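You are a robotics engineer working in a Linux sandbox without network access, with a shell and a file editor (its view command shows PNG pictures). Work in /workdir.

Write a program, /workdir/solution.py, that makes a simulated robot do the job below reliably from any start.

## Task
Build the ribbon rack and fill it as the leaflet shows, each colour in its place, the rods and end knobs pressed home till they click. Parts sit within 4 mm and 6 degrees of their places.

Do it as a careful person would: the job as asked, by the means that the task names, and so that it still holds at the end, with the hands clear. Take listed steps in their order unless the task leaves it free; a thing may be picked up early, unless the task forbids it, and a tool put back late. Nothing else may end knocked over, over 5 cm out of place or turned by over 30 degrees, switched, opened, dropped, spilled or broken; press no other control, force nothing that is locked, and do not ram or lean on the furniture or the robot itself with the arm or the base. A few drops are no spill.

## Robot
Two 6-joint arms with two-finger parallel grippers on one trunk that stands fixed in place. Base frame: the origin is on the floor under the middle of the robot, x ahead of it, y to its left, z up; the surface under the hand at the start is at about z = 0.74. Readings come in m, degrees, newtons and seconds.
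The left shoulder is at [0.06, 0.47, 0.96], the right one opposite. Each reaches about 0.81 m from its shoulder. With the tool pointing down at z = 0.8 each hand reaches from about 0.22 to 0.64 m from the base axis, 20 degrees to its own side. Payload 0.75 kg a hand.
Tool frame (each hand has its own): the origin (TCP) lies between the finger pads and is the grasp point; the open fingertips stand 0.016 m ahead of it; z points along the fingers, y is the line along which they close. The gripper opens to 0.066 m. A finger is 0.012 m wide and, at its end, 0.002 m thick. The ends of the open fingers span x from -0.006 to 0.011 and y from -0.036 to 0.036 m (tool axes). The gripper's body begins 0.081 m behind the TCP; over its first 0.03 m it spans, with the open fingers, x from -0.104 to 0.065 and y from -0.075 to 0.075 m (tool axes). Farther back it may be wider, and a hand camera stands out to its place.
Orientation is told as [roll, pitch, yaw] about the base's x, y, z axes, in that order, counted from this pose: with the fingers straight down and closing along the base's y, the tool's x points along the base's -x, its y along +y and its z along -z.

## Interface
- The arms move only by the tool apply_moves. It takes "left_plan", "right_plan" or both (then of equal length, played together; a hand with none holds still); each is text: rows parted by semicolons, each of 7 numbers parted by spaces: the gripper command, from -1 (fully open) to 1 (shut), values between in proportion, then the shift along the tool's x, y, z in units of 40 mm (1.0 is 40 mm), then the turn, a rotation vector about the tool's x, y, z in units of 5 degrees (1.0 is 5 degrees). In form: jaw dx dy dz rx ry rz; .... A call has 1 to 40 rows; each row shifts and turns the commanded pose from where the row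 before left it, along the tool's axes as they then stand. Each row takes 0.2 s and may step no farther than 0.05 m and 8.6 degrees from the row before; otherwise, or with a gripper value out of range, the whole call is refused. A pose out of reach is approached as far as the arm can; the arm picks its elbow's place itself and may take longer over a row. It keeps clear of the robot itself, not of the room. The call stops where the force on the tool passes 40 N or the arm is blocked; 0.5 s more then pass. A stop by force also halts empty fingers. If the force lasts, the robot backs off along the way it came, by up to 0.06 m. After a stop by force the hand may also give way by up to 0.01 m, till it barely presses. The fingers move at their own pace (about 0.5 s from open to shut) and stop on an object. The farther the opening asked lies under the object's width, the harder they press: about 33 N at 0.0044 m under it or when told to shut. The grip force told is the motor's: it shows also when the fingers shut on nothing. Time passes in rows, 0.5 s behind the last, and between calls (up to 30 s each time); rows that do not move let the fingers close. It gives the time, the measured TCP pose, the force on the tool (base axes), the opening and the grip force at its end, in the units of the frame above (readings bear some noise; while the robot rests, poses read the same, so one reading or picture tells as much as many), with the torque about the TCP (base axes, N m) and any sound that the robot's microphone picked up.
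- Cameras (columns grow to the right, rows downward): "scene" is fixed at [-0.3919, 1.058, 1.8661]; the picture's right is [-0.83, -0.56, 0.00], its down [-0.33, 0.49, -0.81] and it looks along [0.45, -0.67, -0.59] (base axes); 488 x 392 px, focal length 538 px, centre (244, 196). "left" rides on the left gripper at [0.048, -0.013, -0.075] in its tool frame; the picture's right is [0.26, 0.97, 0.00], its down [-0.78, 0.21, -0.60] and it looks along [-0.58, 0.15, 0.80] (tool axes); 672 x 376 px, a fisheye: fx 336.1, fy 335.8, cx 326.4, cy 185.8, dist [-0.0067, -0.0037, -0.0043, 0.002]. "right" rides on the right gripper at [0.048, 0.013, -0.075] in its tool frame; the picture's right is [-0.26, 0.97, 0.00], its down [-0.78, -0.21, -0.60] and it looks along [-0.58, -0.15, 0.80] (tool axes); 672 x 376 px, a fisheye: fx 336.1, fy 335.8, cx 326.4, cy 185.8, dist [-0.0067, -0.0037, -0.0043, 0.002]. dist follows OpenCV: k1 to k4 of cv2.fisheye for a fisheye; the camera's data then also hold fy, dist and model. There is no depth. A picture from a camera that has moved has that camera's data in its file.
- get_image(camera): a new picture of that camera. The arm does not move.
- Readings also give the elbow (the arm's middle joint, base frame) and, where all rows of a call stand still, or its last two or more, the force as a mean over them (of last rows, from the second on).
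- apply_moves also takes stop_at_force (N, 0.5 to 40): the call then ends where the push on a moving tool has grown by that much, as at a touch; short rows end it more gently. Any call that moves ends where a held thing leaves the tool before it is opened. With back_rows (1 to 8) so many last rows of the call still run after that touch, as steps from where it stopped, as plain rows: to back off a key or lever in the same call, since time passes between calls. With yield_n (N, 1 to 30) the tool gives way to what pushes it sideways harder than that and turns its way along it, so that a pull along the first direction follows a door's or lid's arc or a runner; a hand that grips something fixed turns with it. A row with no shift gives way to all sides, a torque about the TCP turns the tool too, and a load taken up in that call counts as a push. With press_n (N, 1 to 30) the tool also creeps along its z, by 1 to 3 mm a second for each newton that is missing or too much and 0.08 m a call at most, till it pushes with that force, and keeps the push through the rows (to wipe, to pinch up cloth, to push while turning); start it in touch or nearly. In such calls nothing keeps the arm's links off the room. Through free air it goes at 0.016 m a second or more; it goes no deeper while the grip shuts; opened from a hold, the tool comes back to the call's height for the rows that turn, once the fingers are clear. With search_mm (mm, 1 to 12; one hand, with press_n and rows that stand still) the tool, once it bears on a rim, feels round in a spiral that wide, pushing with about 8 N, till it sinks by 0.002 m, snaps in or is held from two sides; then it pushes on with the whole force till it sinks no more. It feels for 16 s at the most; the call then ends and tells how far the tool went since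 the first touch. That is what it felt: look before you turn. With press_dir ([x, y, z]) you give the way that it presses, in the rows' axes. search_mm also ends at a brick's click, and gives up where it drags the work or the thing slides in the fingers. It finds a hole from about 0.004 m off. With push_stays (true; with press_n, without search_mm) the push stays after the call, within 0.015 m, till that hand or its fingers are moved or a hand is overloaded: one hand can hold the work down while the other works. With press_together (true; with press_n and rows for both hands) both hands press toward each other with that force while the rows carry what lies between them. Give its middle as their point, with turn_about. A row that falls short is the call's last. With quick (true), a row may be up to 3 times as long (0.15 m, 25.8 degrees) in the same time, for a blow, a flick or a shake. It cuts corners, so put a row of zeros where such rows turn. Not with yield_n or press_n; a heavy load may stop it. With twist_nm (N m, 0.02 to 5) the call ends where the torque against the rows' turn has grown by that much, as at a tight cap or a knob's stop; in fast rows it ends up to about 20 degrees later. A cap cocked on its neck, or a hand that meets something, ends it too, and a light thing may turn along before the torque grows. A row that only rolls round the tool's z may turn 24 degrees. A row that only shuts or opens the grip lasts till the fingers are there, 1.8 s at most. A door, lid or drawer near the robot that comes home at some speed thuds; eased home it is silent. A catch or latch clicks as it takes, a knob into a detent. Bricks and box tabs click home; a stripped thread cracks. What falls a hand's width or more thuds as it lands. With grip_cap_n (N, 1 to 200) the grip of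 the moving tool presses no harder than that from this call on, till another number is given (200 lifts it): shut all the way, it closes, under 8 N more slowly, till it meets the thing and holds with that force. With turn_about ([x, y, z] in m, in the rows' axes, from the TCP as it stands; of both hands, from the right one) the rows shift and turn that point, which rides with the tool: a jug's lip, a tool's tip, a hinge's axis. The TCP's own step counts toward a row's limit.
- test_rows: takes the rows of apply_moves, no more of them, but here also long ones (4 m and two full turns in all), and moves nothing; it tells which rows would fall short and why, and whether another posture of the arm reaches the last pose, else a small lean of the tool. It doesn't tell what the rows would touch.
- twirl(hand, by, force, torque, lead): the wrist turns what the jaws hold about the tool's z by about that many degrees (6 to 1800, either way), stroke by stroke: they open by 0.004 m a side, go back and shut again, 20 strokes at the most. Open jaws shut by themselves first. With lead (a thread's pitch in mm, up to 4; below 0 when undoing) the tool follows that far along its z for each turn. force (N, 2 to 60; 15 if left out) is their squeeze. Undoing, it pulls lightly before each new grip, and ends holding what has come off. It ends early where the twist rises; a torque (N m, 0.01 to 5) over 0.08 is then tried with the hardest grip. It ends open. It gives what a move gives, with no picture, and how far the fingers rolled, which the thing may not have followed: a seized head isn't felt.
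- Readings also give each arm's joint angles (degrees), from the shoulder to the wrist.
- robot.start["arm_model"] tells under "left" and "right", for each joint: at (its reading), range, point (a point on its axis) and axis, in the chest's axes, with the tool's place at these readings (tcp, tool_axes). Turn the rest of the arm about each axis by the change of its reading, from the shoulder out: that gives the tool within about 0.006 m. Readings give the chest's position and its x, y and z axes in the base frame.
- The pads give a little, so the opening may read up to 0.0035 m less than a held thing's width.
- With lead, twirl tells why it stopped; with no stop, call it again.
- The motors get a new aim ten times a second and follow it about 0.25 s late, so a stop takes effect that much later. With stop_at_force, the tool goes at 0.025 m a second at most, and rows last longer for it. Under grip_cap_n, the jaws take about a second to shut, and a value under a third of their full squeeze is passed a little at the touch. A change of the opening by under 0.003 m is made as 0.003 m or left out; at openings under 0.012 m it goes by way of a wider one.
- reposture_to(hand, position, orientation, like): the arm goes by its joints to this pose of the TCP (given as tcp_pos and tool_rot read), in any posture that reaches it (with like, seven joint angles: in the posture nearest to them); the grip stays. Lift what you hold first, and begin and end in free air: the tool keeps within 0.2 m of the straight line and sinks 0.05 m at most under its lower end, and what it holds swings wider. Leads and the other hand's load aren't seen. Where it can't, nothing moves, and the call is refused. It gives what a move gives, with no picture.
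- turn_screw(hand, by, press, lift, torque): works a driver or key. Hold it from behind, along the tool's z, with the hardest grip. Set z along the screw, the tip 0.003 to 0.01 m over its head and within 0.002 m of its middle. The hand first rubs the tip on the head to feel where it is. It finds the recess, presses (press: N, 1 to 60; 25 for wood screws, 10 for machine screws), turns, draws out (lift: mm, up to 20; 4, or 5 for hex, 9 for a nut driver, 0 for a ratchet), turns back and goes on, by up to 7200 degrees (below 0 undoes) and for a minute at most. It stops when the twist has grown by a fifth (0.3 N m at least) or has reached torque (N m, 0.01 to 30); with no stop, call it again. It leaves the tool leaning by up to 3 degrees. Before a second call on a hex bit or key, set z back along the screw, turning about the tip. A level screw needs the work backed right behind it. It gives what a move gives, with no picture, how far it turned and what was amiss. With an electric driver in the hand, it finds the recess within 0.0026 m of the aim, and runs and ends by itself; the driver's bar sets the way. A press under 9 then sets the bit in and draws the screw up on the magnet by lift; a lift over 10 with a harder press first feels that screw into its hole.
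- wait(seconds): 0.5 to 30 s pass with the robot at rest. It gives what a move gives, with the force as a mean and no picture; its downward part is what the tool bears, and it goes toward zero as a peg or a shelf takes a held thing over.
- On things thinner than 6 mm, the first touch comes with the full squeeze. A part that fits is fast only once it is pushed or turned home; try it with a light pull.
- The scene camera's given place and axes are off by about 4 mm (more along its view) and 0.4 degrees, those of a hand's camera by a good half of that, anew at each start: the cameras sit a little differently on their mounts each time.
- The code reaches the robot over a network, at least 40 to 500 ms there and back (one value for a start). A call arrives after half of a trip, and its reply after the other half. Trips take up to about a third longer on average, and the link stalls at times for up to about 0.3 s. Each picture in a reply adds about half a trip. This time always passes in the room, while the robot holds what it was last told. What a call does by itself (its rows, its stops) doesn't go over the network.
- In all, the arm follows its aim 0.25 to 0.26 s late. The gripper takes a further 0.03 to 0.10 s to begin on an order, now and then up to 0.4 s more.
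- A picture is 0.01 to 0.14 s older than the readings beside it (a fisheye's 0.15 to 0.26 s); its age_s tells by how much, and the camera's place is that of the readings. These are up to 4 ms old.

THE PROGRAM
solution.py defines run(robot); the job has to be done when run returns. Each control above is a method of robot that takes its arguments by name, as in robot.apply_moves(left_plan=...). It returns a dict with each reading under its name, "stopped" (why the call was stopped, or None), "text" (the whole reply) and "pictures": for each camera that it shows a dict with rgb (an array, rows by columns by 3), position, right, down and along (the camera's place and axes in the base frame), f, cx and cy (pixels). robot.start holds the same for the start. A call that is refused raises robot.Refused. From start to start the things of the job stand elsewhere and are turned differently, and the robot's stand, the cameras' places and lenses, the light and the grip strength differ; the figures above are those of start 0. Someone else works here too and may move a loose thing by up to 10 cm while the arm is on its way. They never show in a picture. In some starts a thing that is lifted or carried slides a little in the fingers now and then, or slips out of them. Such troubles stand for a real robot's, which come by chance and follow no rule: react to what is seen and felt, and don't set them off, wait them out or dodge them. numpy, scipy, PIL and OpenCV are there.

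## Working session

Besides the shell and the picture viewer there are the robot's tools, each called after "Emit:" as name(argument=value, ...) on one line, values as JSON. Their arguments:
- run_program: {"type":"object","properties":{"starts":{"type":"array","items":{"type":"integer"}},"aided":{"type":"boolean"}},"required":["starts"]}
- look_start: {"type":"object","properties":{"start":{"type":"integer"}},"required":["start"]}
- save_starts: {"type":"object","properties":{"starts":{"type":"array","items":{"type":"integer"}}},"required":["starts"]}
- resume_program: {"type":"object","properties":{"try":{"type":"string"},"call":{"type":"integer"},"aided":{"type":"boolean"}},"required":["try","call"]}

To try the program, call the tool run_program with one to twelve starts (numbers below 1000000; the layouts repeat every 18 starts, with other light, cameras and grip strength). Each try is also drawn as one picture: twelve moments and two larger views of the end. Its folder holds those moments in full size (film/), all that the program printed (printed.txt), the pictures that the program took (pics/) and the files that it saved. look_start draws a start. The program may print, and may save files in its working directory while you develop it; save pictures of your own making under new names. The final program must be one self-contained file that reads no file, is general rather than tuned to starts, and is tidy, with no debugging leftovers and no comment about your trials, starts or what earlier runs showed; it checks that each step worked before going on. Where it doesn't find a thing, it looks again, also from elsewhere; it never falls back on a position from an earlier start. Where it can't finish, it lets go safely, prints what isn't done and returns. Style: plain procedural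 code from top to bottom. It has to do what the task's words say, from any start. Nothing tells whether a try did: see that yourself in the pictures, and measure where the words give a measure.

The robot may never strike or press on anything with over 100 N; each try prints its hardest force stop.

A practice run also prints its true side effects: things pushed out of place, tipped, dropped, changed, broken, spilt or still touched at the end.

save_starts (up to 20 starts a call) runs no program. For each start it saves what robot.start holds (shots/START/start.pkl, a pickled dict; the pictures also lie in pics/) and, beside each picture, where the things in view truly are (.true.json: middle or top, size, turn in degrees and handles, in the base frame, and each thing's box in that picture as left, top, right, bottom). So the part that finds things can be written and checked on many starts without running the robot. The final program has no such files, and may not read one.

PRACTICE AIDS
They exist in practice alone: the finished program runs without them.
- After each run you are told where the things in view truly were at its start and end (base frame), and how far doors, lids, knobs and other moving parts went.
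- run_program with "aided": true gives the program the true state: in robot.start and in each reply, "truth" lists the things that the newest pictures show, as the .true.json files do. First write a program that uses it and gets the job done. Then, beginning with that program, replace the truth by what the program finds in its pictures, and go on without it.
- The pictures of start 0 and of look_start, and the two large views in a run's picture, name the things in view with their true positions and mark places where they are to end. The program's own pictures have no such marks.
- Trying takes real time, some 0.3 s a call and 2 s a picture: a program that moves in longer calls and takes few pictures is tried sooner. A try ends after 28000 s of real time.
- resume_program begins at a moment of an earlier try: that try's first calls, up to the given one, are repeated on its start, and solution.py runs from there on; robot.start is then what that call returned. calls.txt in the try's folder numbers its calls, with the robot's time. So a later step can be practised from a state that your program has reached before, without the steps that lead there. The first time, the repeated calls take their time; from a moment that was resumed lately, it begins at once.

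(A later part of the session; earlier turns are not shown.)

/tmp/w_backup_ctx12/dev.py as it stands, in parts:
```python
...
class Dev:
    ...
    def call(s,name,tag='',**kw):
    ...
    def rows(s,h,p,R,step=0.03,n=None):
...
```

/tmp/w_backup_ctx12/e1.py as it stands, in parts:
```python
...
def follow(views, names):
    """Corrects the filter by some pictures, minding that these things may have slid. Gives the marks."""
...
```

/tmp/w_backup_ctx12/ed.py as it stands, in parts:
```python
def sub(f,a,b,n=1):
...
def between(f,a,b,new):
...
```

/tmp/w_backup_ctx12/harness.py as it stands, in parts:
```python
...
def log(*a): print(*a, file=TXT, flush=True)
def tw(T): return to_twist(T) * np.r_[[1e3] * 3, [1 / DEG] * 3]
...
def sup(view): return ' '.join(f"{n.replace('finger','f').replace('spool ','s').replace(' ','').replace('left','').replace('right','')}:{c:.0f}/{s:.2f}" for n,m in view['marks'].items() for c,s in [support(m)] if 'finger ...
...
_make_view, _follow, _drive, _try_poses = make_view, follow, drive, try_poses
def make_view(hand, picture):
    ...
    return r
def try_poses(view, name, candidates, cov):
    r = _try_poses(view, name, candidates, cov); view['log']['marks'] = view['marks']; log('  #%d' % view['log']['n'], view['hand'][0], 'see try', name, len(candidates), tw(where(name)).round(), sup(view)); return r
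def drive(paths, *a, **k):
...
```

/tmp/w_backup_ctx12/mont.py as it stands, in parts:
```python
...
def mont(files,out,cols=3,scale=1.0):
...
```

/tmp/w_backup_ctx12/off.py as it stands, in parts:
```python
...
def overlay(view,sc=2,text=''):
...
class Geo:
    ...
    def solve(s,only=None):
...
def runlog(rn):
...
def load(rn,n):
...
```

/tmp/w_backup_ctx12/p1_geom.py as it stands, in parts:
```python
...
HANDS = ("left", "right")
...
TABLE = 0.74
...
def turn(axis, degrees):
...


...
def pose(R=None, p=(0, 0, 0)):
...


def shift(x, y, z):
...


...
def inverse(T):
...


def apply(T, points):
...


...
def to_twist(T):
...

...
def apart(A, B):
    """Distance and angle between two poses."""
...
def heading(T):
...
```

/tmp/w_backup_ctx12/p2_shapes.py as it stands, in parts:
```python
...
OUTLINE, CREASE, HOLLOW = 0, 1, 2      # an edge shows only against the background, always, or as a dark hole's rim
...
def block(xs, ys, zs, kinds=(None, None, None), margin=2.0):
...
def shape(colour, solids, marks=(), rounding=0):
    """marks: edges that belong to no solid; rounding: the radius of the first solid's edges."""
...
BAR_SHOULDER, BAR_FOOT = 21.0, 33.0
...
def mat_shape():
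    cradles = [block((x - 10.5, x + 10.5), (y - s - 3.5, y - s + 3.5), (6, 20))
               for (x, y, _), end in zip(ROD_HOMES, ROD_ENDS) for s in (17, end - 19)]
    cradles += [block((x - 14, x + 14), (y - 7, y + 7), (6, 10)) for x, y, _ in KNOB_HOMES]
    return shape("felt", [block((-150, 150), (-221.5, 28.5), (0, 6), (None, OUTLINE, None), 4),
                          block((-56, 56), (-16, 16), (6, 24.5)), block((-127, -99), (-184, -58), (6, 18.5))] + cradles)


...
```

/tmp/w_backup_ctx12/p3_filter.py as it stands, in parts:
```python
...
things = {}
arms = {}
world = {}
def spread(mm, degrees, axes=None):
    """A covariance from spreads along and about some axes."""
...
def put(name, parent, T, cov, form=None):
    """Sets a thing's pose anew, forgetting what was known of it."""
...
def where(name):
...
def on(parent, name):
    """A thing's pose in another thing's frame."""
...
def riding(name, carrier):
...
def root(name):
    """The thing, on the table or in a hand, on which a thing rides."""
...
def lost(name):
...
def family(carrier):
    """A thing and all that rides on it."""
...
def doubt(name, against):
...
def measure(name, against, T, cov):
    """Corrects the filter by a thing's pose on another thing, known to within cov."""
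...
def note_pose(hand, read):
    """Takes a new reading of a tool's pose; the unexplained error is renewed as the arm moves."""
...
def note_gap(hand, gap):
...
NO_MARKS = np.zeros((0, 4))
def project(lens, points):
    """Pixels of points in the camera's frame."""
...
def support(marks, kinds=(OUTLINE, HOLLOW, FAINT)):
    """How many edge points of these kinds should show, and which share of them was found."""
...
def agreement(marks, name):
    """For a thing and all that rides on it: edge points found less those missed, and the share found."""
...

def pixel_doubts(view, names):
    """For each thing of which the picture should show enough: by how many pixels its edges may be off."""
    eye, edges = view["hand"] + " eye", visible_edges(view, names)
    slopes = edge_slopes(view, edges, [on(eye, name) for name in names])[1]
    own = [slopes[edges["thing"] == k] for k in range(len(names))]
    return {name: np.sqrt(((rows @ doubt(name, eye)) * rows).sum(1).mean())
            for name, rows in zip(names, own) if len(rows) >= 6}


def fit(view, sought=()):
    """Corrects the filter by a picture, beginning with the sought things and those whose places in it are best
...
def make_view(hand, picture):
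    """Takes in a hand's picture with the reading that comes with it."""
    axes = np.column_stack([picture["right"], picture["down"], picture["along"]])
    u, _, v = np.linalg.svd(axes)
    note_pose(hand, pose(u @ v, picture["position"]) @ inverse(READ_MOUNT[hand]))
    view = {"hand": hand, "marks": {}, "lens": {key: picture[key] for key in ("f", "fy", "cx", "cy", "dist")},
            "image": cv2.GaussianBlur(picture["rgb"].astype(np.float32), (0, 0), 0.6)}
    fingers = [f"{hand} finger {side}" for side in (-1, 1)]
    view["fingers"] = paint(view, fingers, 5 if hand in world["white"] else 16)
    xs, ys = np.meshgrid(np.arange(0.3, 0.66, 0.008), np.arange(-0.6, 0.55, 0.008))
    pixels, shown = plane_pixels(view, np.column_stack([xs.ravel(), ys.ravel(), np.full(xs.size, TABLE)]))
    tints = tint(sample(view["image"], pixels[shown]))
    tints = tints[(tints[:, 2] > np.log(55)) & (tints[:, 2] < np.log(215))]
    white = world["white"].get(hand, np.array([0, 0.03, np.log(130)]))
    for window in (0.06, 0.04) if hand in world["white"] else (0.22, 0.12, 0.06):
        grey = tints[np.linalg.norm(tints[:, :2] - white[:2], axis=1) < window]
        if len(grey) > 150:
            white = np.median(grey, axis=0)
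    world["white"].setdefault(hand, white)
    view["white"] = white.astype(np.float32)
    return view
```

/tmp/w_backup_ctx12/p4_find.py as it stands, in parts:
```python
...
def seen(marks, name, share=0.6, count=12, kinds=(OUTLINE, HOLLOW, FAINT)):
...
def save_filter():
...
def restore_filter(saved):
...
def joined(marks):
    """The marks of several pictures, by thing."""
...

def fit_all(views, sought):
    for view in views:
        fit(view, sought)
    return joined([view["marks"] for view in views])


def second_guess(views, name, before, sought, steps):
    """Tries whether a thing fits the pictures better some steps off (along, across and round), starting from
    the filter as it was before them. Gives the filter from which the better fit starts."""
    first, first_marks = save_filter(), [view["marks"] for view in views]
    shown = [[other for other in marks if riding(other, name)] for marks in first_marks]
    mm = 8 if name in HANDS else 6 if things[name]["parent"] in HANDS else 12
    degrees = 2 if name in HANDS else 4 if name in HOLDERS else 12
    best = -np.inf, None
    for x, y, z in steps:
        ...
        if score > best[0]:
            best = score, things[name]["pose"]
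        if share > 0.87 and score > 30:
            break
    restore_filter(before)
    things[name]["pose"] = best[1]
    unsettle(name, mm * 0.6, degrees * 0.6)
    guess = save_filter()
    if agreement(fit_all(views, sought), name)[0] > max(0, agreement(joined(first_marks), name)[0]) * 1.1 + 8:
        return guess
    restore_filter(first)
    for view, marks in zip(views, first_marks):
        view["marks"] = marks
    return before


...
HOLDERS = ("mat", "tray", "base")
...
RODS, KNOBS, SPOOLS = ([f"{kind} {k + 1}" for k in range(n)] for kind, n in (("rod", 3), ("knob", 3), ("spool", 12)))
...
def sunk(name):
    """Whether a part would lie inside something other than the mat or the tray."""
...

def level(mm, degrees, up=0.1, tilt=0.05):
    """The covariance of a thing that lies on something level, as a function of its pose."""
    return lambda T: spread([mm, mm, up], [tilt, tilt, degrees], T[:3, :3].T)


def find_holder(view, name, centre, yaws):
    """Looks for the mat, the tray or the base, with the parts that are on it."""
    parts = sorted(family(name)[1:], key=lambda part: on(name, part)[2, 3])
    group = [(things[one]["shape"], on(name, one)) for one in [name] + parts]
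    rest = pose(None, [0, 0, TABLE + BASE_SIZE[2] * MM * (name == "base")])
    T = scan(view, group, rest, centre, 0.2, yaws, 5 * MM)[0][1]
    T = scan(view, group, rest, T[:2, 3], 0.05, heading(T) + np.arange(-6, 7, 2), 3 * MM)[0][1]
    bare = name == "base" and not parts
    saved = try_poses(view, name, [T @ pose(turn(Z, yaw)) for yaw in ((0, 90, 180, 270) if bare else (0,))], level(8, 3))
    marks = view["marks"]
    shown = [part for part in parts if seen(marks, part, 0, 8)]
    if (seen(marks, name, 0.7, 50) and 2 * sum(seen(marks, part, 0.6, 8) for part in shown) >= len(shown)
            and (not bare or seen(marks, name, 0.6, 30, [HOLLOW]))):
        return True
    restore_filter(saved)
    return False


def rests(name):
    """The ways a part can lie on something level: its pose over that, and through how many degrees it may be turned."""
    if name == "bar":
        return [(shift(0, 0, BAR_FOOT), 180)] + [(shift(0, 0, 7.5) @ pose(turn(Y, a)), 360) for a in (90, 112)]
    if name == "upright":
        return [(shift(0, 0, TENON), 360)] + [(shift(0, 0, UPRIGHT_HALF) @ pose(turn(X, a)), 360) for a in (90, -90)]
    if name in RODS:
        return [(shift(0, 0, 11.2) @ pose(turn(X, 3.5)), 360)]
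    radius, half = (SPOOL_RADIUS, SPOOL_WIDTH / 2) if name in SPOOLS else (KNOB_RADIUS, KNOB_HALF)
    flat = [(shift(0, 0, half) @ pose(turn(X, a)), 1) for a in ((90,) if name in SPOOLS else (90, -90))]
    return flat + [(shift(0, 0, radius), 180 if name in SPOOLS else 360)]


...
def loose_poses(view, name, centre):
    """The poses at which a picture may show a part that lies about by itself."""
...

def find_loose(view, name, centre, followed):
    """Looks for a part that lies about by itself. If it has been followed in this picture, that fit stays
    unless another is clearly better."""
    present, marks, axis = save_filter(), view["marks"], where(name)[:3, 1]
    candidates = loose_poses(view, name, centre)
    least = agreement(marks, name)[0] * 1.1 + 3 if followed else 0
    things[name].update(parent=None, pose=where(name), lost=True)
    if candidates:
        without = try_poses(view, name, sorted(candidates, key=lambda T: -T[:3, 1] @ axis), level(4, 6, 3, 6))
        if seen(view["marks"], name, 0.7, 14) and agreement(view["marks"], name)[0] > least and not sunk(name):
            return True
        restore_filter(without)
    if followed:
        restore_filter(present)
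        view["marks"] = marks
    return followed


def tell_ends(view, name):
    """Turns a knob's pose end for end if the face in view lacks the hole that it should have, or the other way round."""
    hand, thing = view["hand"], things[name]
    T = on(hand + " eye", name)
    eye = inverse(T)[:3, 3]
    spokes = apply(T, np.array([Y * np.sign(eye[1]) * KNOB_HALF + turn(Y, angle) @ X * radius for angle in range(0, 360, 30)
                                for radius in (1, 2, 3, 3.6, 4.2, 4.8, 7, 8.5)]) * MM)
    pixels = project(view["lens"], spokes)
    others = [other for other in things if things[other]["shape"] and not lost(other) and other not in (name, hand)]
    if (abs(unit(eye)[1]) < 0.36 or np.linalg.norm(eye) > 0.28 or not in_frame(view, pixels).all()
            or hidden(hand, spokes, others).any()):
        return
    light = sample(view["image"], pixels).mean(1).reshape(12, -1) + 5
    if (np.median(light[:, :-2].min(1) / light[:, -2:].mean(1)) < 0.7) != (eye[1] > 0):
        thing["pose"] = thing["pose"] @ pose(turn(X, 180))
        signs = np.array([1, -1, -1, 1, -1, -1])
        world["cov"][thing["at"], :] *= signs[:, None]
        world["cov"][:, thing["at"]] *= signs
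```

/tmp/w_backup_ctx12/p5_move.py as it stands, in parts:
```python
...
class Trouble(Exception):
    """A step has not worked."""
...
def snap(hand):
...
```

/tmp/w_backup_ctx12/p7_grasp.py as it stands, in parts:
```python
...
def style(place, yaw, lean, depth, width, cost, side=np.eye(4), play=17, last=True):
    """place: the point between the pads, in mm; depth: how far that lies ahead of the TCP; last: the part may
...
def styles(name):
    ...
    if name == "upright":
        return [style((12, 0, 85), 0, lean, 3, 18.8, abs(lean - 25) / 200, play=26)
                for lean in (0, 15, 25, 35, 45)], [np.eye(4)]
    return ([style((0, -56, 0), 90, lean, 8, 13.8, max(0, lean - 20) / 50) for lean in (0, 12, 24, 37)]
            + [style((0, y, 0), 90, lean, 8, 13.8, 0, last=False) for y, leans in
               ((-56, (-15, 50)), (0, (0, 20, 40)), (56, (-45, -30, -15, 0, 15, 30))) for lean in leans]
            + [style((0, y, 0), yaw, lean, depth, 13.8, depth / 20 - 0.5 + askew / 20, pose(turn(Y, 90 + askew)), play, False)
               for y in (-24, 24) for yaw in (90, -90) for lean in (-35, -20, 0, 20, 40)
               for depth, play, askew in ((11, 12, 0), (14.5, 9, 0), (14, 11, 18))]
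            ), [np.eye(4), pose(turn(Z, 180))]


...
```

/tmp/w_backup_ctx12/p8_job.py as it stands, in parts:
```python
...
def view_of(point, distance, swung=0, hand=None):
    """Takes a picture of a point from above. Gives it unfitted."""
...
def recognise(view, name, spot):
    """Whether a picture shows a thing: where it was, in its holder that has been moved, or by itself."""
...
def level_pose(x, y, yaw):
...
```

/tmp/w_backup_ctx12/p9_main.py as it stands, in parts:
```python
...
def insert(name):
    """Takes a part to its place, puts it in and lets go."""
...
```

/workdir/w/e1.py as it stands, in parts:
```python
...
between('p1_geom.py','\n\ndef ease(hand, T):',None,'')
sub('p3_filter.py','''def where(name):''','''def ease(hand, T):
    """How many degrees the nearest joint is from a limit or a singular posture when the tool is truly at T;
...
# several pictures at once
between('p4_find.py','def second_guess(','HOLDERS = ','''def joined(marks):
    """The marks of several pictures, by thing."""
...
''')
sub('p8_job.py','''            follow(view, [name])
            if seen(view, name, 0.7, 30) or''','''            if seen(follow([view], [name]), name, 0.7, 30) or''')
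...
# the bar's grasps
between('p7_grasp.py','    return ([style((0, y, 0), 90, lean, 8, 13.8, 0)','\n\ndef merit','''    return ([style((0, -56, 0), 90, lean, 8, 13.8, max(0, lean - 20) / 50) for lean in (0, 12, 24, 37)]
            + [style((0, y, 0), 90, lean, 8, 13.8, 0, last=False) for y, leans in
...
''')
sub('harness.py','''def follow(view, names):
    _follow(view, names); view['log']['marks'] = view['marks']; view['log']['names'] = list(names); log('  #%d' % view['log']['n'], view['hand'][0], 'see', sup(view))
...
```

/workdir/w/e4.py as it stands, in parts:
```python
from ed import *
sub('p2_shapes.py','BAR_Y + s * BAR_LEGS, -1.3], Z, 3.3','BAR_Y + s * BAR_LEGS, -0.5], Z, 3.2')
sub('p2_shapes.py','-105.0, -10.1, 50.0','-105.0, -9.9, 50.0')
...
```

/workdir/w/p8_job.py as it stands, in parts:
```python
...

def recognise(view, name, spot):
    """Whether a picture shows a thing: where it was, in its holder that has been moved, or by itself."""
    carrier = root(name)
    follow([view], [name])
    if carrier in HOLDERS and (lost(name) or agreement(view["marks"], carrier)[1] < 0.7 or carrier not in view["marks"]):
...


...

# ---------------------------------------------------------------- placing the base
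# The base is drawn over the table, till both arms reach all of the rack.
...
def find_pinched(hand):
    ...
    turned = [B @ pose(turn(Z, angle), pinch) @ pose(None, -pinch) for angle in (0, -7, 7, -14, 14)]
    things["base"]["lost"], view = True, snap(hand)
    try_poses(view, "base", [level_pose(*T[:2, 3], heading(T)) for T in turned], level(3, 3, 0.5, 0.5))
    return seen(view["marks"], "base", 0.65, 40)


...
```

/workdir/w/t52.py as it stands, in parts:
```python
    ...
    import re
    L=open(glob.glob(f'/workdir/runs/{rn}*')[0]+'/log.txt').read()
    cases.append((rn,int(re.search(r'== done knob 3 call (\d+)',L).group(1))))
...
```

View /workdir/w/a.png

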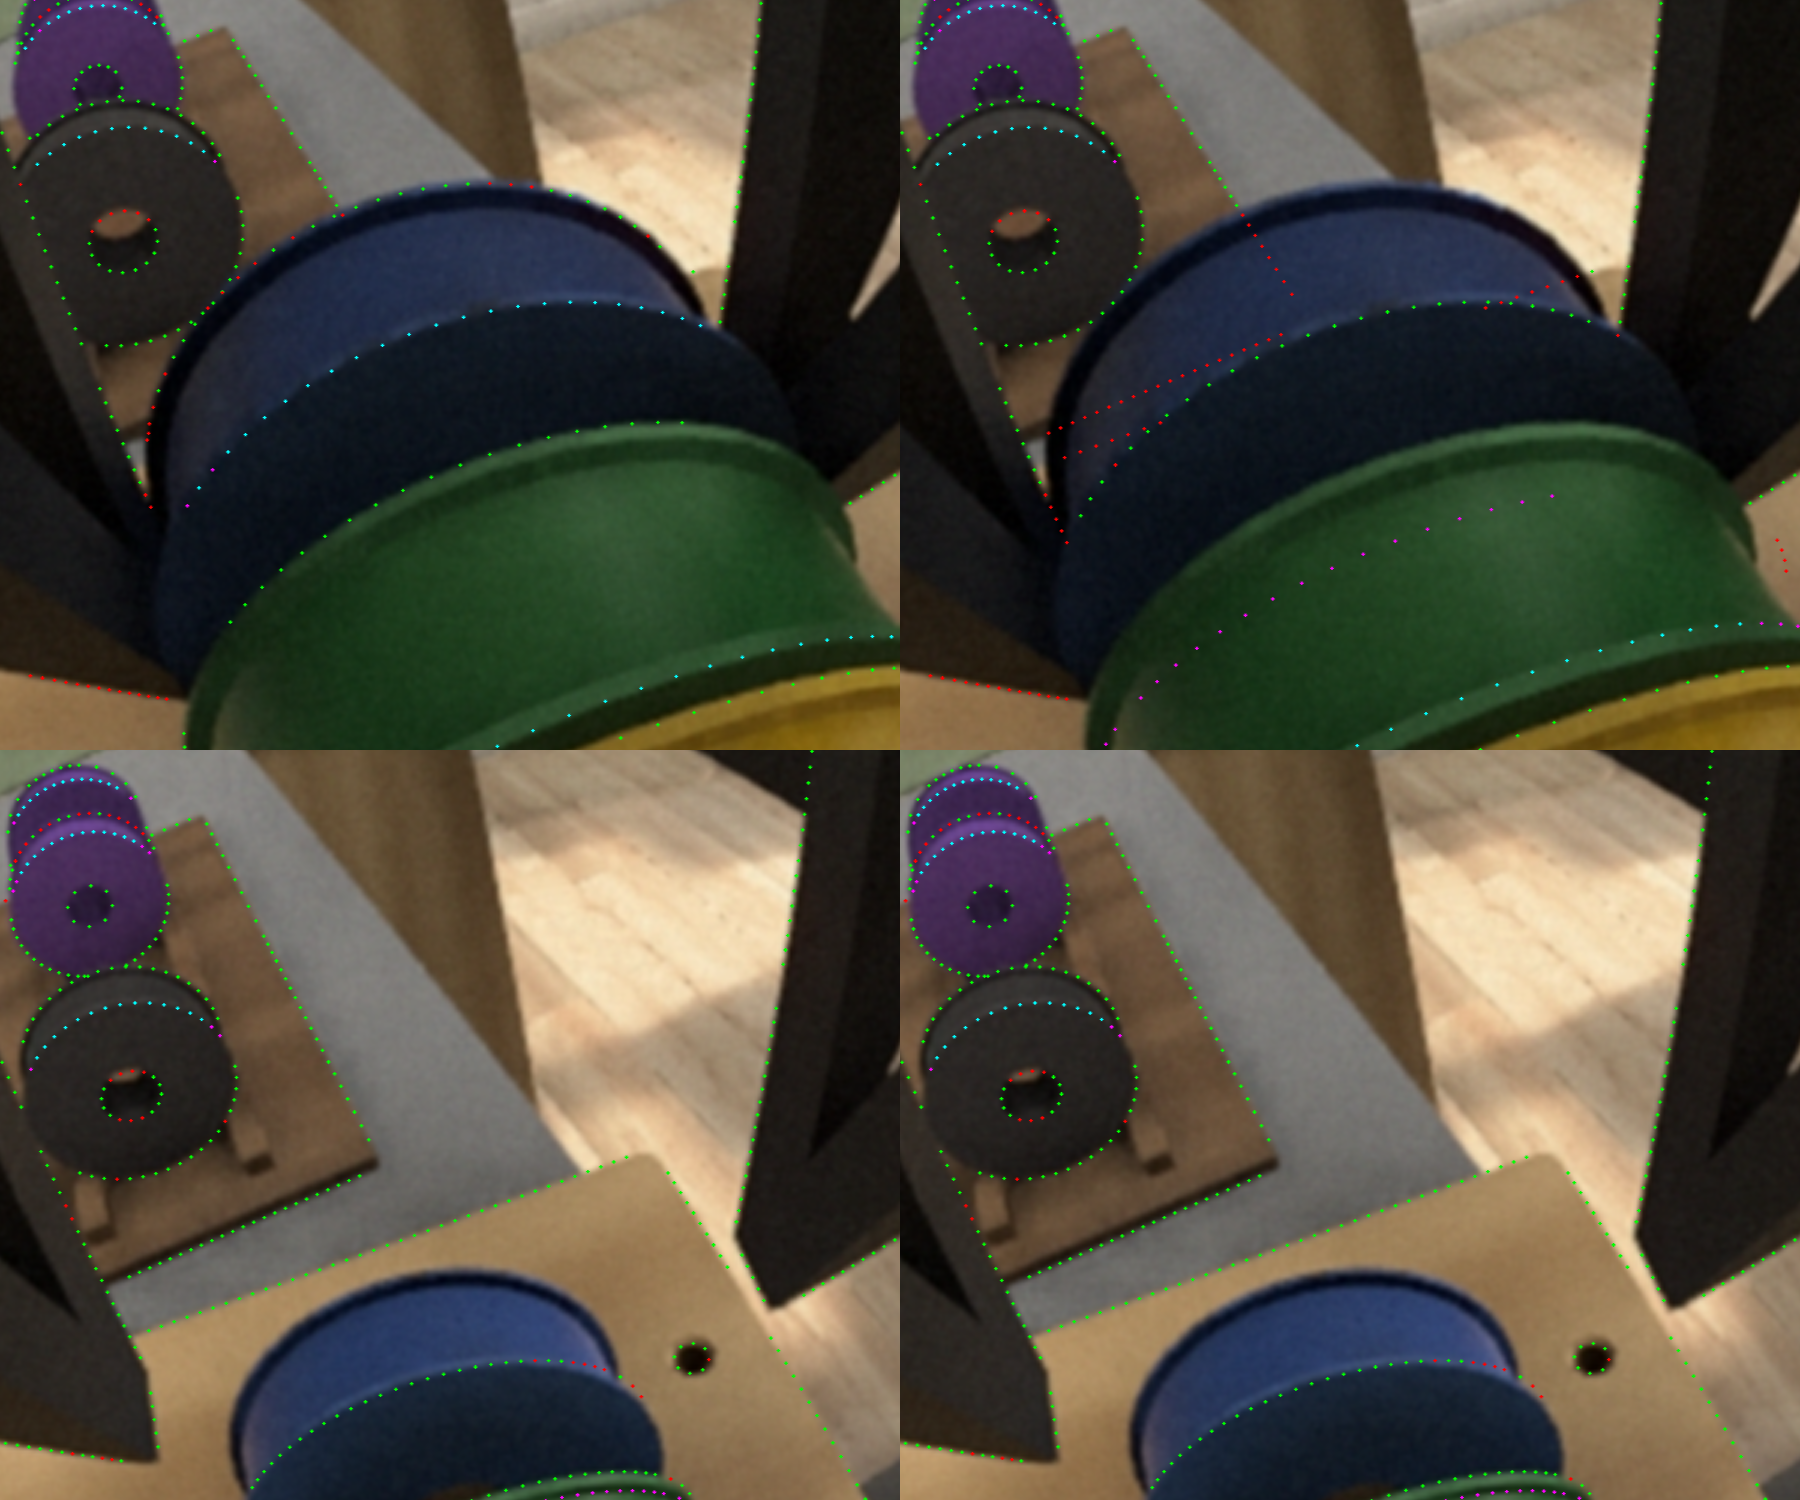

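```bash
cd /workdir/w; cat > t55.py <<'E'
from off import *
rn=sys.argv[1]; ims=[]
for n in map(int,sys.argv[2:]):
    v=load(rn,n); follow([v],['mat'])
    sc=3; im=cv2.resize(np.clip(v['image'][:,:,::-1]*1.3,0,255).astype(np.uint8),None,fx=sc,fy=sc,interpolation=cv2.INTER_CUBIC)
    C=on(v['hand']+' eye','mat')
    for s in things['mat']['shape']['solids'][1:]:
        c=s['corners']
        for a,b in [(4+i,4+(i+1)%4) for i in range(4)]+[(i,i+4) for i in range(4)]:
            P=project(v['lens'],apply(C,np.linspace(c[a],c[b],20))); cv2.polylines(im,[((P+.5)*sc).astype(np.int32)],False,(0,255,255),1)
    ims.append(cv2.rotate(im,cv2.ROTATE_180)[330:,400:1500])
mont(ims,'a.png',2,1)
E
cat > /tmp/e.py <<'E'
from ed import *
sub('p2_shapes.py','''    return shape("felt", [block((-150, 150), (-221.5, 28.5), (0, 6), (None, OUTLINE, None), 4),
                          block((-56, 56), (-16, 16), (6, 24.5)), block((-127, -99), (-184, -58), (6, 18.5))] + cradles)''','''    cradles += [block((-56, 56), (y - 5, y + 5), (6, 24.5)) for y in (-15.5, 15.5)] + [block((-127, -99), (-184, -58), (6, 18.5))]
    return shape("felt", [block((-150, 150), (-221.5, 28.5), (0, 6), (None, OUTLINE, None), 4)] + cradles)''')
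E
PYTHONPATH=. python3 /tmp/e.py; cat ed.py; python3 t55.py 033_start304 461 463; cp a.png b.png; python3 t55.py 033_start311 640 642; python3 -c "
import cv2,numpy as np
cv2.imwrite('a.png',cv2.resize(np.vstack([cv2.imread('b.png'),cv2.imread('a.png')]),None,fx=0.85,fy=0.85,interpolation=cv2.INTER_AREA))"
```

```text
def sub(f,a,b,n=1):
    s=open(f).read(); assert s.count(a)>=1,(f,a); assert n==0 or s.count(a)==1,('many',f,a); open(f,'w').write(s.replace(a,b))
def between(f,a,b,new):
    s=open(f).read(); i=s.index(a); j=s.index(b,i) if b else len(s); open(f,'w').write(s[:i]+new+s[j:])
```

View /workdir/w/a.png

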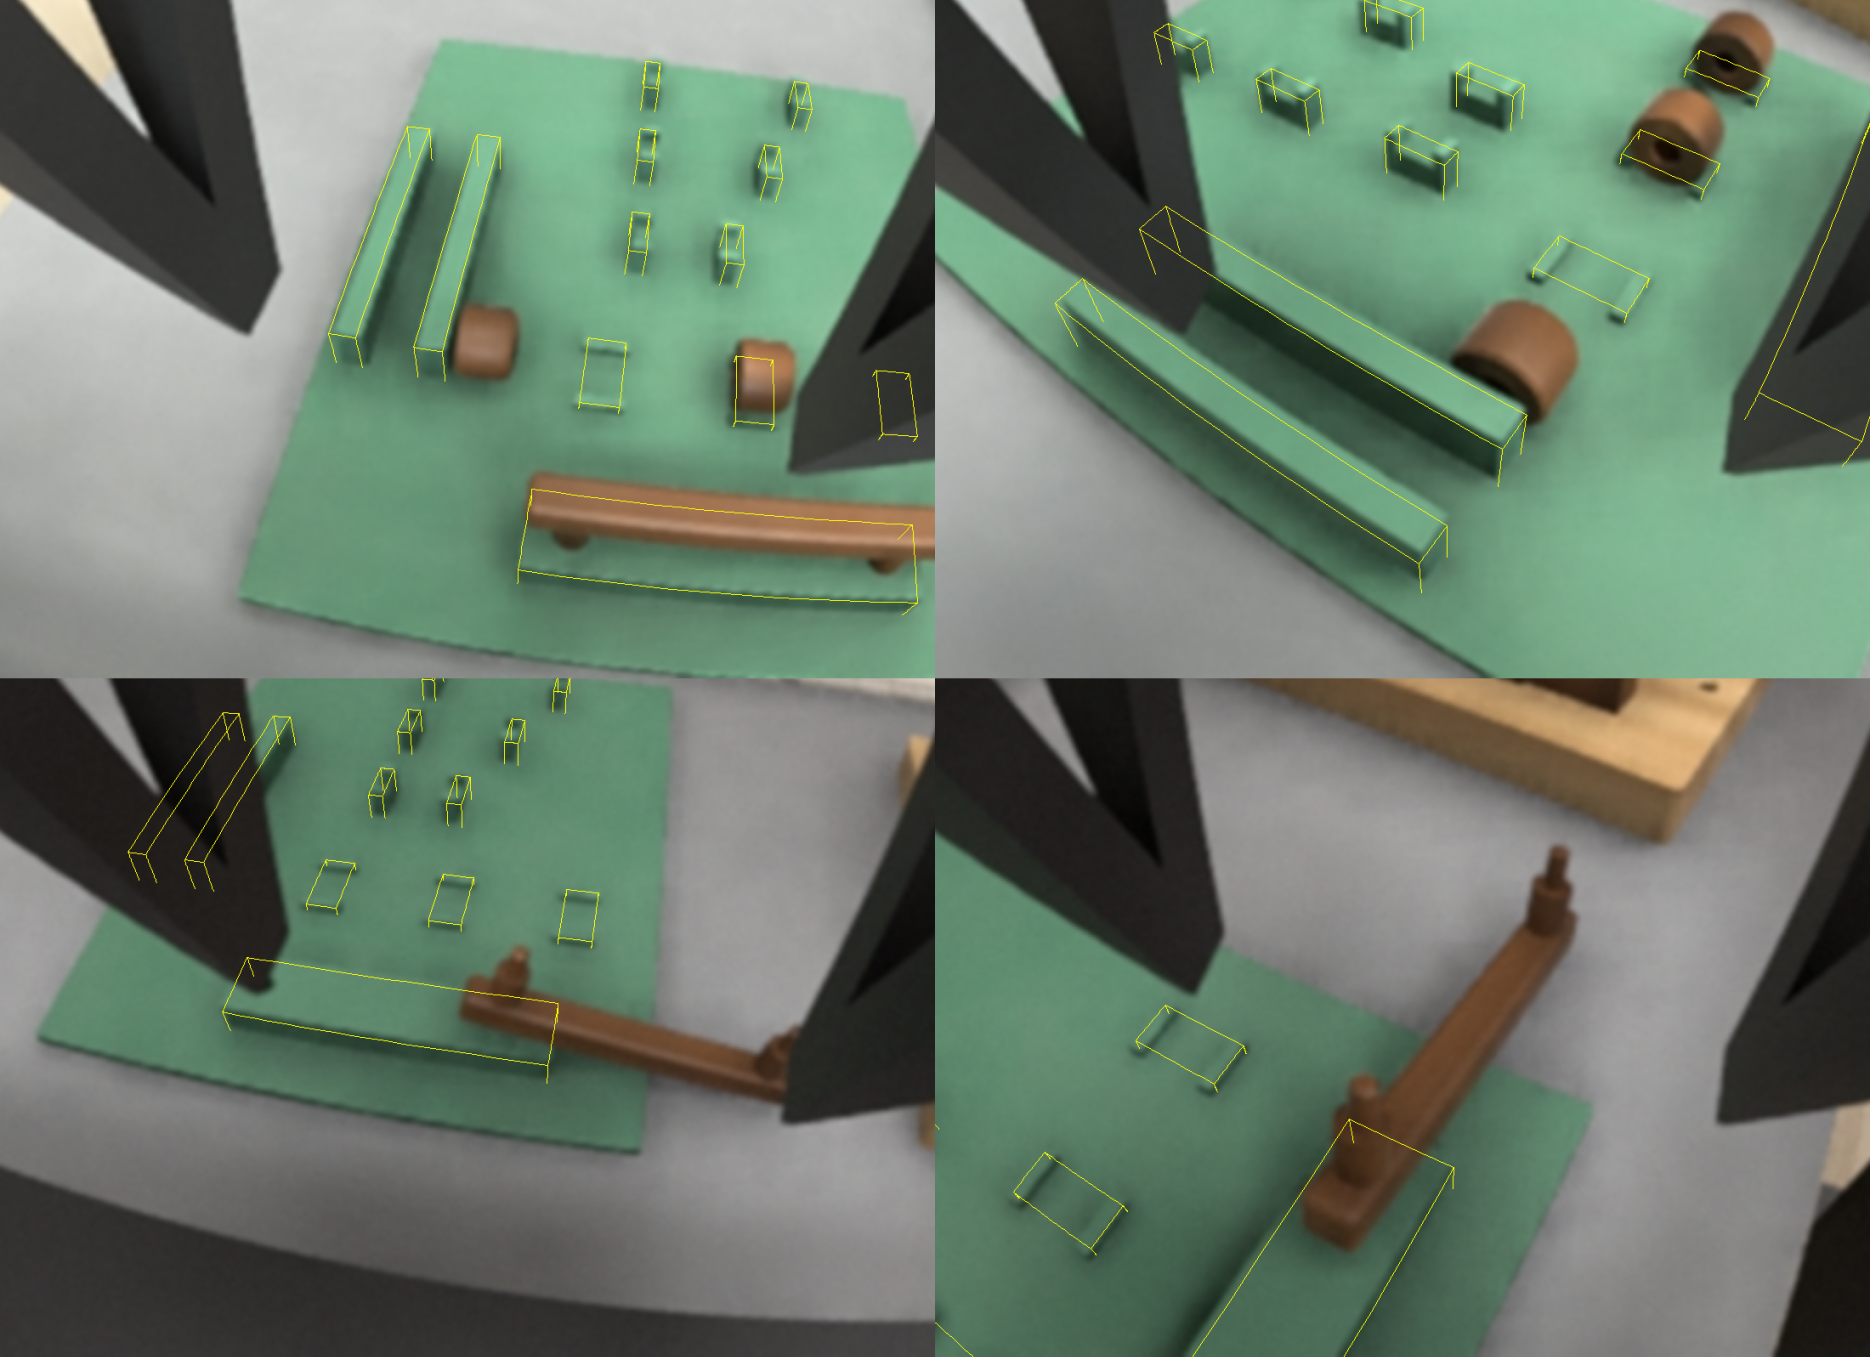

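```bash
cd /workdir/w; cat > /tmp/e.py <<'E'
from ed import *
f='p3_filter.py'
sub(f,'''def pixel_doubts(view, names):''','''def evidence(marks, name):
    """What speaks for a guess at a thing's pose: its agreement, the creases found, and the edges of other things
    that it leaves in sight."""
    others = sum(max(0, agreement({other: rows}, other)[0]) for other, rows in marks.items() if not riding(other, name))
    return agreement(marks, name)[0] + others + sum(rows[rows[:, 2] == CREASE, 3].sum() for rows in marks.values())


def pixel_doubts(view, names):''')
sub(f,'''    view = {"hand": hand, "marks": {}, "lens": {key: picture[key] for key in ("f", "fy", "cx", "cy", "dist")},
            "image"''','''    view = {"hand": hand, "read": arms[hand]["read"], "marks": {},
            "lens": {key: picture[key] for key in ("f", "fy", "cx", "cy", "dist")},
            "image"''')
f='p4_find.py'
between(f,'def fit_all(','def second_guess(','''def fit_all(views, sought):
    """Fits some pictures, each with the hand where it was then. Gives their marks."""
    for view in views:
        now = arms[view["hand"]]["read"]
        note_pose(view["hand"], view["read"])
        fit(view, sought)
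        note_pose(view["hand"], now)
    return joined([view["marks"] for view in views])


''')
sub(f,'''    if agreement(fit_all(views, sought), name)[0] > max(0, agreement(joined(first_marks), name)[0]) * 1.1 + 8:
        return guess''','''    old, new = joined(first_marks), fit_all(views, sought)
    if agreement(new, name)[0] > max(0, agreement(old, name)[0]) * 1.1 + 8 and evidence(new, name) > evidence(old, name):
        return guess''')
between(f,'def try_poses(','def level(','''def try_poses(views, name, candidates, cov):
    """Fits a thing to some pictures from each of some poses in the room, and keeps the fit for which most
    speaks, of two much alike the earlier. A thing that is about where it was known to be corrects the
    arm's errors too. Gives the marks."""
    eye, saved, best = views[0]["hand"] + " eye", save_filter(), None
    for T in candidates:
        off = to_twist(inverse(where(name)) @ T)
        if lost(name) or off @ np.linalg.solve(doubt(name, eye) + cov(T) + spread(3, 2), off) > 16:
            put(name, None, T, cov(T))
        else:
            measure(name, eye, inverse(where(eye)) @ T, cov(T) + spread(3, 2))
        score = evidence(fit_all(views, [name]), name) - 1000 * sunk(name)
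        if best is None or score > best[0] + 2 * len(views):
            best = score, [view["marks"] for view in views], save_filter()
        restore_filter(saved)
    restore_filter(best[2])
    for view, marks in zip(views, best[1]):
        view["marks"] = marks
    return joined(best[1])


''')
sub(f,'''    bare = name == "base" and not parts
    saved = try_poses(view, name, [T @ pose(turn(Z, yaw)) for yaw in ((0, 90, 180, 270) if bare else (0,))], level(8, 3))
    marks = view["marks"]
''','''    bare, saved = name == "base" and not parts, save_filter()
    marks = try_poses([view], name, [T @ pose(turn(Z, yaw)) for yaw in ((0, 90, 180, 270) if bare else (0,))], level(8, 3))
''')
sub(f,'''        return [(shift(0, 0, BAR_FOOT), 180)] + [(shift(0, 0, 7.5) @ pose(turn(Y, a)), 360) for a in (90, 112)]''',
'''        lying = [(shift(0, 0, 7.5) @ pose(turn(Y, a)), turns) for a, turns in ((90, 360), (112, 360), (180, 180))]
        return [(shift(0, 0, BAR_FOOT), 180)] + lying''')
sub(f,'''    return flat + [(shift(0, 0, radius), 180 if name in SPOOLS else 360)]''','''    return flat + [(shift(0, 0, radius), 180)]''')
between(f,'def find_loose(','def tell_ends(','''def find_loose(views, name, centre):
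    """Looks in the first of some pictures for a part that lies about by itself, and judges by all of them."""
    saved, last = save_filter(), where(name)
    candidates = [last] * (not lost(name) and root(name) == name) + loose_poses(views[0], name, centre)
    if name in KNOBS:
        candidates = [T @ pose(turn(X, 180 * (T[:3, 1] @ last[:3, 1] < 0))) for T in candidates]
    if candidates:
        things[name].update(parent=None, pose=last, lost=True)
        marks = try_poses(views, name, candidates, level(4, 6, 3, 6))
        if seen(marks, name, 0.7, 14) and seen(views[0]["marks"], name, 0.6, 10) and not sunk(name):
            return True
    restore_filter(saved)
    return False


''')
f='p8_job.py'
between(f,'def recognise(','# ---------------------------------------------------------------- placing the base','''def recognise(views, name, spot):
    """Whether the first of some pictures shows a thing: where it was, in its holder that has been moved, or by itself."""
    view, carrier = views[0], root(name)
    follow([view], [name])
    if carrier in HOLDERS and (lost(name) or agreement(view["marks"], carrier)[1] < 0.7 or carrier not in view["marks"]):
        bare = carrier == "base" and family("base") == ["base"]
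        yaws = range(0, 180, 6) if bare else heading(where(carrier)) + np.arange(-45, 46, 5)
        if not find_holder(view, carrier, spot + where(carrier)[:3, 3] - where(name)[:3, 3], yaws):
            return False
    if name in HOLDERS or (carrier in HOLDERS and seen(view["marks"], name, 0.7, 10)):
        return True
    found = find_loose(views, name, spot)
    if found and name in KNOBS:
        tell_ends(view, name)
    return found


def locate(name, aside=0):
    """Finds a thing: looks where it last was, from several sides, and then all over the table, till two pictures
    agree on it. All views are swung aside by some degrees."""
    last = where(name)[:3, 3]
    last = np.array([np.clip(last[0], 0.3, 0.62), last[1], min(last[2], TABLE + 0.03)])
    others = sorted((world["middle"] + [x, y, 0] for x in (-0.08, 0.1) for y in (-0.5, -0.3, -0.1, 0.1, 0.3, 0.5)),
                    key=lambda spot: np.linalg.norm(spot - last))
    big = name in HOLDERS or name == "upright"
    for spot, swung in [(last, 0), (last, 40), (last, -40)] + [(spot, 0) for spot in others]:
        views = [view_of(spot, 0.38 if big else 0.3, swung + aside)]
        if not recognise(views, name, spot):
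            continue
        for swung in (-30, 30, 0):
            T = where(name)
            view = view_of(T[:3, 3], 0.33 if big else 0.2, swung + aside)
            if recognise([view] + views, name, T[:3, 3]):
                distance, angle = apart(T, where(name))
                if distance < 0.02 and angle < 15:
                    return
                views.insert(0, view)
    raise Trouble(f"the {name} is not in sight")


''')
sub(f,'''    things["base"]["lost"], view = True, snap(hand)
    try_poses(view, "base", [level_pose(*T[:2, 3], heading(T)) for T in turned], level(3, 3, 0.5, 0.5))
    return seen(view["marks"], "base", 0.65, 40)''','''    things["base"]["lost"] = True
    marks = try_poses([snap(hand)], "base", [level_pose(*T[:2, 3], heading(T)) for T in turned], level(3, 3, 0.5, 0.5))
    return seen(marks, "base", 0.65, 40)''')
sub('harness.py','''def try_poses(view, name, candidates, cov):
    r = _try_poses(view, name, candidates, cov); view['log']['marks'] = view['marks']; log('  #%d' % view['log']['n'], view['hand'][0], 'see try', name, len(candidates), tw(where(name)).round(), sup(view)); return r''',
'''def try_poses(views, name, candidates, cov):
    r = _try_poses(views, name, candidates, cov); view = views[0]; view['log']['marks'] = view['marks']; log('  #%d' % view['log']['n'], view['hand'][0], 'see try', name, len(candidates), tw(where(name)).round(), 'all %d/%.2f' % support(r.get(name, NO_MARKS)), sup(view)); return r''')
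sub('p7_grasp.py','''               for depth, play, askew in ((11, 12, 0), (14.5, 9, 0), (14, 11, 18))]
''','''               for depth, play, askew in ((11, 12, 0), (14.5, 9, 0), (14, 11, 18))]
            + [style((0, y, 0), 90, lean, 11, 13.8, 0, pose(turn(Y, 180)), last=False) for y in (0, 18) for lean in (0, 20, 35)]
''')
E
PYTHONPATH=. python3 /tmp/e.py; grep -n "try_poses\|find_loose\|recognise" p*.py; cat t38.py; grep -n "def snap" -A22 p5_move.py; grep -c "see try \(bar\|knob\|spool\|rod\|upright\)" ../runs/0{2[5-9],3}*/log.txt | awk -F: '$2>2' | sed 's/..\/runs\///; s/\/log.txt//' | tr '\n' ' '
```

```text
p4_find.py:206:def try_poses(views, name, candidates, cov):
p4_find.py:240:    marks = try_poses([view], name, [T @ pose(turn(Z, yaw)) for yaw in ((0, 90, 180, 270) if bare else (0,))], level(8, 3))
p4_find.py:293:def find_loose(views, name, centre):
p4_find.py:301:        marks = try_poses(views, name, candidates, level(4, 6, 3, 6))
p8_job.py:57:def recognise(views, name, spot):
p8_job.py:68:    found = find_loose(views, name, spot)
p8_job.py:84:        if not recognise(views, name, spot):
p8_job.py:89:            if recognise([view] + views, name, T[:3, 3]):
p8_job.py:183:    marks = try_poses([snap(hand)], "base", [level_pose(*T[:2, 3], heading(T)) for T in turned], level(3, 3, 0.5, 0.5))
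# offline recognise on logged pictures: t38.py RUN name call...
from off import *
rn,name=sys.argv[1],sys.argv[2].replace('_',' '); ims=[]
for n in map(int,sys.argv[3:]):
    v=load(rn,n); t=time.time(); a=tw(where(name)).round(); was=lost(name)
    spot=where(name)[:3,3].copy()
    r=recognise(v,name,spot); T=where(name)
    print(n,r,'lost' if was else '','was',a[:3],'now',tw(T)[:3].round(),'y',T[:3,1].round(2),'z',T[:3,2].round(2),'%d/%.2f'%support(v['marks'].get(name,NO_MARKS)),'%.1fs'%(time.time()-t))
    ims.append(overlay(v,1,str(n)))
mont(ims,'a.png',2)
192:def snap(hand):
193-    view = make_view(hand, listen(world["robot"].get_image(camera=hand))["pictures"][hand])
194-    if not arms[hand]["sighted"]:
195-        arms[hand]["sighted"] = find_eye(view) > 0.9
196-    return view
197-
198-
199-def look(hand, sought=()):
200-    return follow([snap(hand)], sought)
201-
202-
203-def tool_pose(p, yaw=0, pitch=0):
204-    """A pose with the fingers down, then swung forward by pitch and turned by yaw."""
205-    return pose(turn(Z, yaw) @ turn(Y, -pitch) @ DOWN, p)
026_start230:3 027_start246:36 028_start257:4 028_start261:7 028_start262:3 028_start267:3 029_start260:4 029_start261:5 029_start267:16 029_start274:4 030_start267:95 030_start291:4 030_start293:5 030_start296:6 030_start303:5 033_start301:87 033_start302:4 033_start304:13 033_start311:23 033_start314:4 
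```

```bash
cd /workdir/w; cat >> off.py <<'E'
def nextview(rn,n):
    "a later picture of a run, on the filter as it is"
    run,L=runlog(rn); e=L[n]; T,A,W=pickle.loads(zlib.decompress(e['state']))
    for h in HANDS: note_pose(h,A[h]['read']); note_gap(h,A[h]['gap'])
    p=dict(e['picture']); p['rgb']=cv2.imread(f'{run}/v{n:04d}.png')[:,:,::-1]
    return make_view(e['hand'],p)
E
cat > t56.py <<'E'
# offline locate on logged pictures: t56.py RUN:name:call,call.. ...
from off import *
ims=[]
for arg in sys.argv[1:]:
    rn,name,calls=arg.split(':'); name=name.replace('_',' '); views=[]; print(rn,name)
    for k,n in enumerate(map(int,calls.split(','))):
        v=(nextview if k else load)(rn,n); t=time.time(); T0=where(name)
        E=where(v['hand']+' eye'); spot=E[:3,3]+E[:3,2]*(TABLE+.02-E[2,3])/E[2,2]
        r=recognise([v]+views,name,T0[:3,3] if views else spot); T=where(name)
        if r: views.insert(0,v)
        print('  ',n,r,tw(T)[:3].round(),'y',T[:3,1].round(2),'z',T[:3,2].round(2),'moved %.0f %.0f'%(apart(T0,T)[0]*1e3,apart(T0,T)[1]),' '.join('%d/%.2f'%support(u['marks'].get(name,NO_MARKS)) for u in (views if r else [v]+views)),'%.1fs'%(time.time()-t),flush=True)
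        ims.append(overlay(v,1,str(n)))
mont(ims,'a.png',3)
E
(python3 t56.py 033_start304:knob_1:459,461,463 033_start304:knob_1:477,479 033_start304:knob_1:493,495 033_start304:knob_1:509,511 033_start304:knob_1:525,527 > /tmp/o1.txt 2>&1 &) ; sleep 1; python3 t56.py 033_start311:bar:634,636,638 033_start311:bar:640,642 033_start311:bar:683 ; sleep 20; cat /tmp/o1.txt;  grep -h "see try \(bar\|knob\|spool\|rod\|upright\)" ../runs/033_start311/log.txt | cut -c1-70 | tail -14
```

```text
033_start311 bar
   634 True [308. 195. 748.] y [-0.07 -0.98 -0.16] z [ 0.01  0.16 -0.99] moved 55 179 48/1.00 4.2s
   636 False [308. 195. 748.] y [-0.07 -0.98 -0.16] z [ 0.01  0.16 -0.99] moved 0 0 0/0.00 51/1.00 6.1s
   638 False [308. 195. 748.] y [-0.07 -0.98 -0.16] z [ 0.01  0.16 -0.99] moved 0 0 0/0.00 49/1.00 5.9s
033_start311 bar
   640 True [291. 201. 776.] y [-0.14 -0.99 -0.07] z [-0.25 -0.03  0.97] moved 200 88 78/0.95 1.7s
   642 True [303. 203. 758.] y [0.06 0.99 0.15] z [ 0.03  0.15 -0.99] moved 22 175 93/0.86 76/0.91 6.6s
033_start311 bar
   683 True [282. -56. 801.] y [ 0.08  1.   -0.03] z [0.07 0.02 1.  ] moved 26 5 74/0.92 3.6s
033_start304 knob 1
   459 True [359. 220. 760.] y [-0.04  1.    0.01] z [ 0.   -0.01  1.  ] moved 41 0 22/0.95 2.0s
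   461 True [358. 220. 760.] y [-0.03  1.   -0.04] z [-0.    0.04  1.  ] moved 1 3 22/1.00 21/0.86 1.8s
   463 True [359. 219. 759.] y [-0.02  1.   -0.02] z [-0.    0.02  1.  ] moved 1 1 27/0.93 22/1.00 21/0.90 2.6s
033_start304 knob 1
   477 True [361. 217. 758.] y [ 0.02  1.   -0.07] z [0.   0.07 1.  ] moved 3 83 21/1.00 1.3s
   479 True [362. 217. 756.] y [-0.01  1.   -0.07] z [-0.    0.07  1.  ] moved 2 2 29/0.86 18/1.00 1.7s
033_start304 knob 1
   493 True [361. 218. 756.] y [-0.01 -1.    0.03] z [-0.01 -0.03 -1.  ] moved 1 2 22/0.95 1.4s
   495 True [359. 219. 758.] y [ 0.05 -1.   -0.07] z [-0.01  0.07 -1.  ] moved 2 7 27/0.96 17/1.00 2.7s
033_start304 knob 1
   509 True [360. 219. 758.] y [-0.06  1.   -0.05] z [-0.    0.05  1.  ] moved 2 3 20/0.95 0.8s
   511 True [361. 219. 758.] y [-0.06  1.    0.03] z [-0.   -0.03  1.  ] moved 1 5 27/0.93 21/0.95 1.4s
033_start304 knob 1
   525 True [359. 218. 760.] y [-0.05 -1.    0.08] z [0.01 0.08 1.  ] moved 5 175 25/0.92 1.3s
   527 True [361. 217. 757.] y [-0.   -1.    0.06] z [0.01 0.06 1.  ] moved 4 3 29/0.83 22/0.91 2.1s
  #724 r see try bar 9 [267. -38. 801.   3. -16.  -5.] mat:25/0.96 tra
  #726 r see try bar 9 [278. -34. 776.   6. 114.  -5.] tray:62/1.00 ba
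  #728 r see try bar 9 [ 280.  -22.  776. -128.    5.  120.] mat:35/0.
  #730 r see try bar 9 [277. -44. 776.   0.  90.   0.] mat:42/1.00 tra
  #732 r see try bar 9 [280. -23. 775.   6. 114.  -3.] tray:80/1.00 ba
  #734 r see try bar 9 [ 277.  -36.  778. -139.   12.  110.] mat:8/1.0
  #753 r see try bar 9 [269. -49. 801.   1.   2.  -7.] mat:26/1.00 tra
  #755 r see try bar 9 [ 276.  -37.  775. -127.    8.  120.] mat:16/1.
  #757 r see try bar 9 [274. -57. 800.  -8.   1. 172.] mat:44/1.00 bas
  #759 r see try bar 9 [ 276.  -36.  776. -119.    7.  125.] mat:22/1.
  #761 r see try bar 9 [ 275.  -37.  778. -134.   11.  113.] mat:21/0.
  #773 r see try bar 9 [270. -55. 800. -12.   1. 172.] mat:28/1.00 tra
  #775 r see try bar 9 [266. -51. 798. -23.   3. 171.] mat:20/0.95 tra
  #777 r see try bar 9 [282. -53. 801.   1.   7. 174.] mat:32/1.00 bas
```

```bash
cd /workdir/w; grep -h "see try \(bar\|knob\|spool\|rod\|upright\)" ../runs/033_start311/log.txt | cut -c1-8 | tr -d '\n'; echo; python3 t56.py 033_start311:bar:683,685 033_start311:bar:724,726,728 033_start311:bar:753,755 033_start311:bar:773,775,777; for r in 028_start257 028_start261 028_start262 028_start267 029_start260 029_start261 029_start267 029_start274 030_start291 030_start293 030_start296 030_start303 033_start302 033_start314 033_start298; do echo -n "$r: "; grep -h "see try \(bar\|knob\|spool\|rod\|upright\)" ../runs/$r/log.txt | awk '{printf "%s/%s%s ",$1,$5,($5=="bar"||$5=="upright")?"":$6}' | cut -c1-200; echo; done | grep .
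```

```text
  #19 l   #21 l   #634 l  #636 l  #638 l  #640 l  #642 l  #683 r  #685 r  #724 r  #726 r  #728 r  #730 r  #732 r  #734 r  #753 r  #755 r  #757 r  #759 r  #761 r  #773 r  #775 r  #777 r
033_start311 bar
   683 True [282. -56. 801.] y [ 0.08  1.   -0.03] z [0.07 0.02 1.  ] moved 26 5 74/0.92 3.4s
   685 True [283. -38. 775.] y [0.08 1.   0.  ] z [ 0.01 -0.   -1.  ] moved 31 176 107/0.97 80/0.95 7.5s
033_start311 bar
   724 True [279. -34. 776.] y [-0.1 -1.  -0. ] z [ 0.01  0.   -1.  ] moved 13 180 87/0.98 3.9s
   726 True [279. -34. 775.] y [-0.1 -1.  -0. ] z [ 0.01  0.   -1.  ] moved 0 1 104/0.96 87/0.98 7.1s
   728 True [279. -34. 775.] y [-0.1  -0.99  0.  ] z [ 0.01 -0.   -1.  ] moved 0 0 103/0.97 105/0.97 87/0.98 9.0s
033_start311 bar
   753 True [276. -37. 775.] y [ 0.13  0.99 -0.  ] z [ 0.01 -0.   -1.  ] moved 33 179 81/0.99 3.4s
   755 True [276. -37. 775.] y [0.13 0.99 0.  ] z [ 0.01  0.   -1.  ] moved 0 0 106/0.98 80/0.98 6.7s
033_start311 bar
   773 True [276. -37. 775.] y [0.13 0.99 0.01] z [ 0.    0.01 -1.  ] moved 1 180 80/0.97 4.2s
   775 True [276. -37. 775.] y [0.13 0.99 0.  ] z [ 0.  0. -1.] moved 1 0 105/0.99 81/0.97 7.3s
   777 True [276. -37. 775.] y [0.13 0.99 0.  ] z [-0.  0. -1.] moved 0 0 84/0.96 105/0.99 80/0.97 10.0s
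028_start257: #19/bar #21/bar #23/bar #25/bar 
028_start261: #19/bar #21/bar #23/bar #25/bar #152/rod2 #155/rod2 #157/rod2 
028_start262: #19/bar #414/knob1 #488/knob1 
028_start267: #19/bar #492/knob2 #494/knob2 
029_start260: #19/bar #21/bar #566/bar #568/bar 
029_start261: #19/bar #21/bar #23/bar #25/bar #27/bar 
029_start267: #19/bar #21/bar #158/rod2 #213/rod3 #215/rod3 #477/knob1 #479/knob1 #481/knob1 #483/knob1 #485/knob1 #487/knob1 #489/knob1 #501/knob1 #503/knob1 #505/knob1 #507/knob1 
029_start274: #19/bar #21/bar #588/bar #590/bar 
030_start291: #26/bar #28/bar #134/upright #136/upright 
030_start293: #19/bar #21/bar #23/bar #25/bar #27/bar 
030_start296: #19/bar #21/bar #529/knob3 #531/knob3 #598/bar #600/bar 
030_start303: #19/bar #21/bar #23/bar #25/bar #27/bar 
033_start302: #19/bar #21/bar #605/bar #607/bar 
033_start314: #19/bar #21/bar #557/bar #559/bar 
033_start298: #19/bar #21/bar 
```

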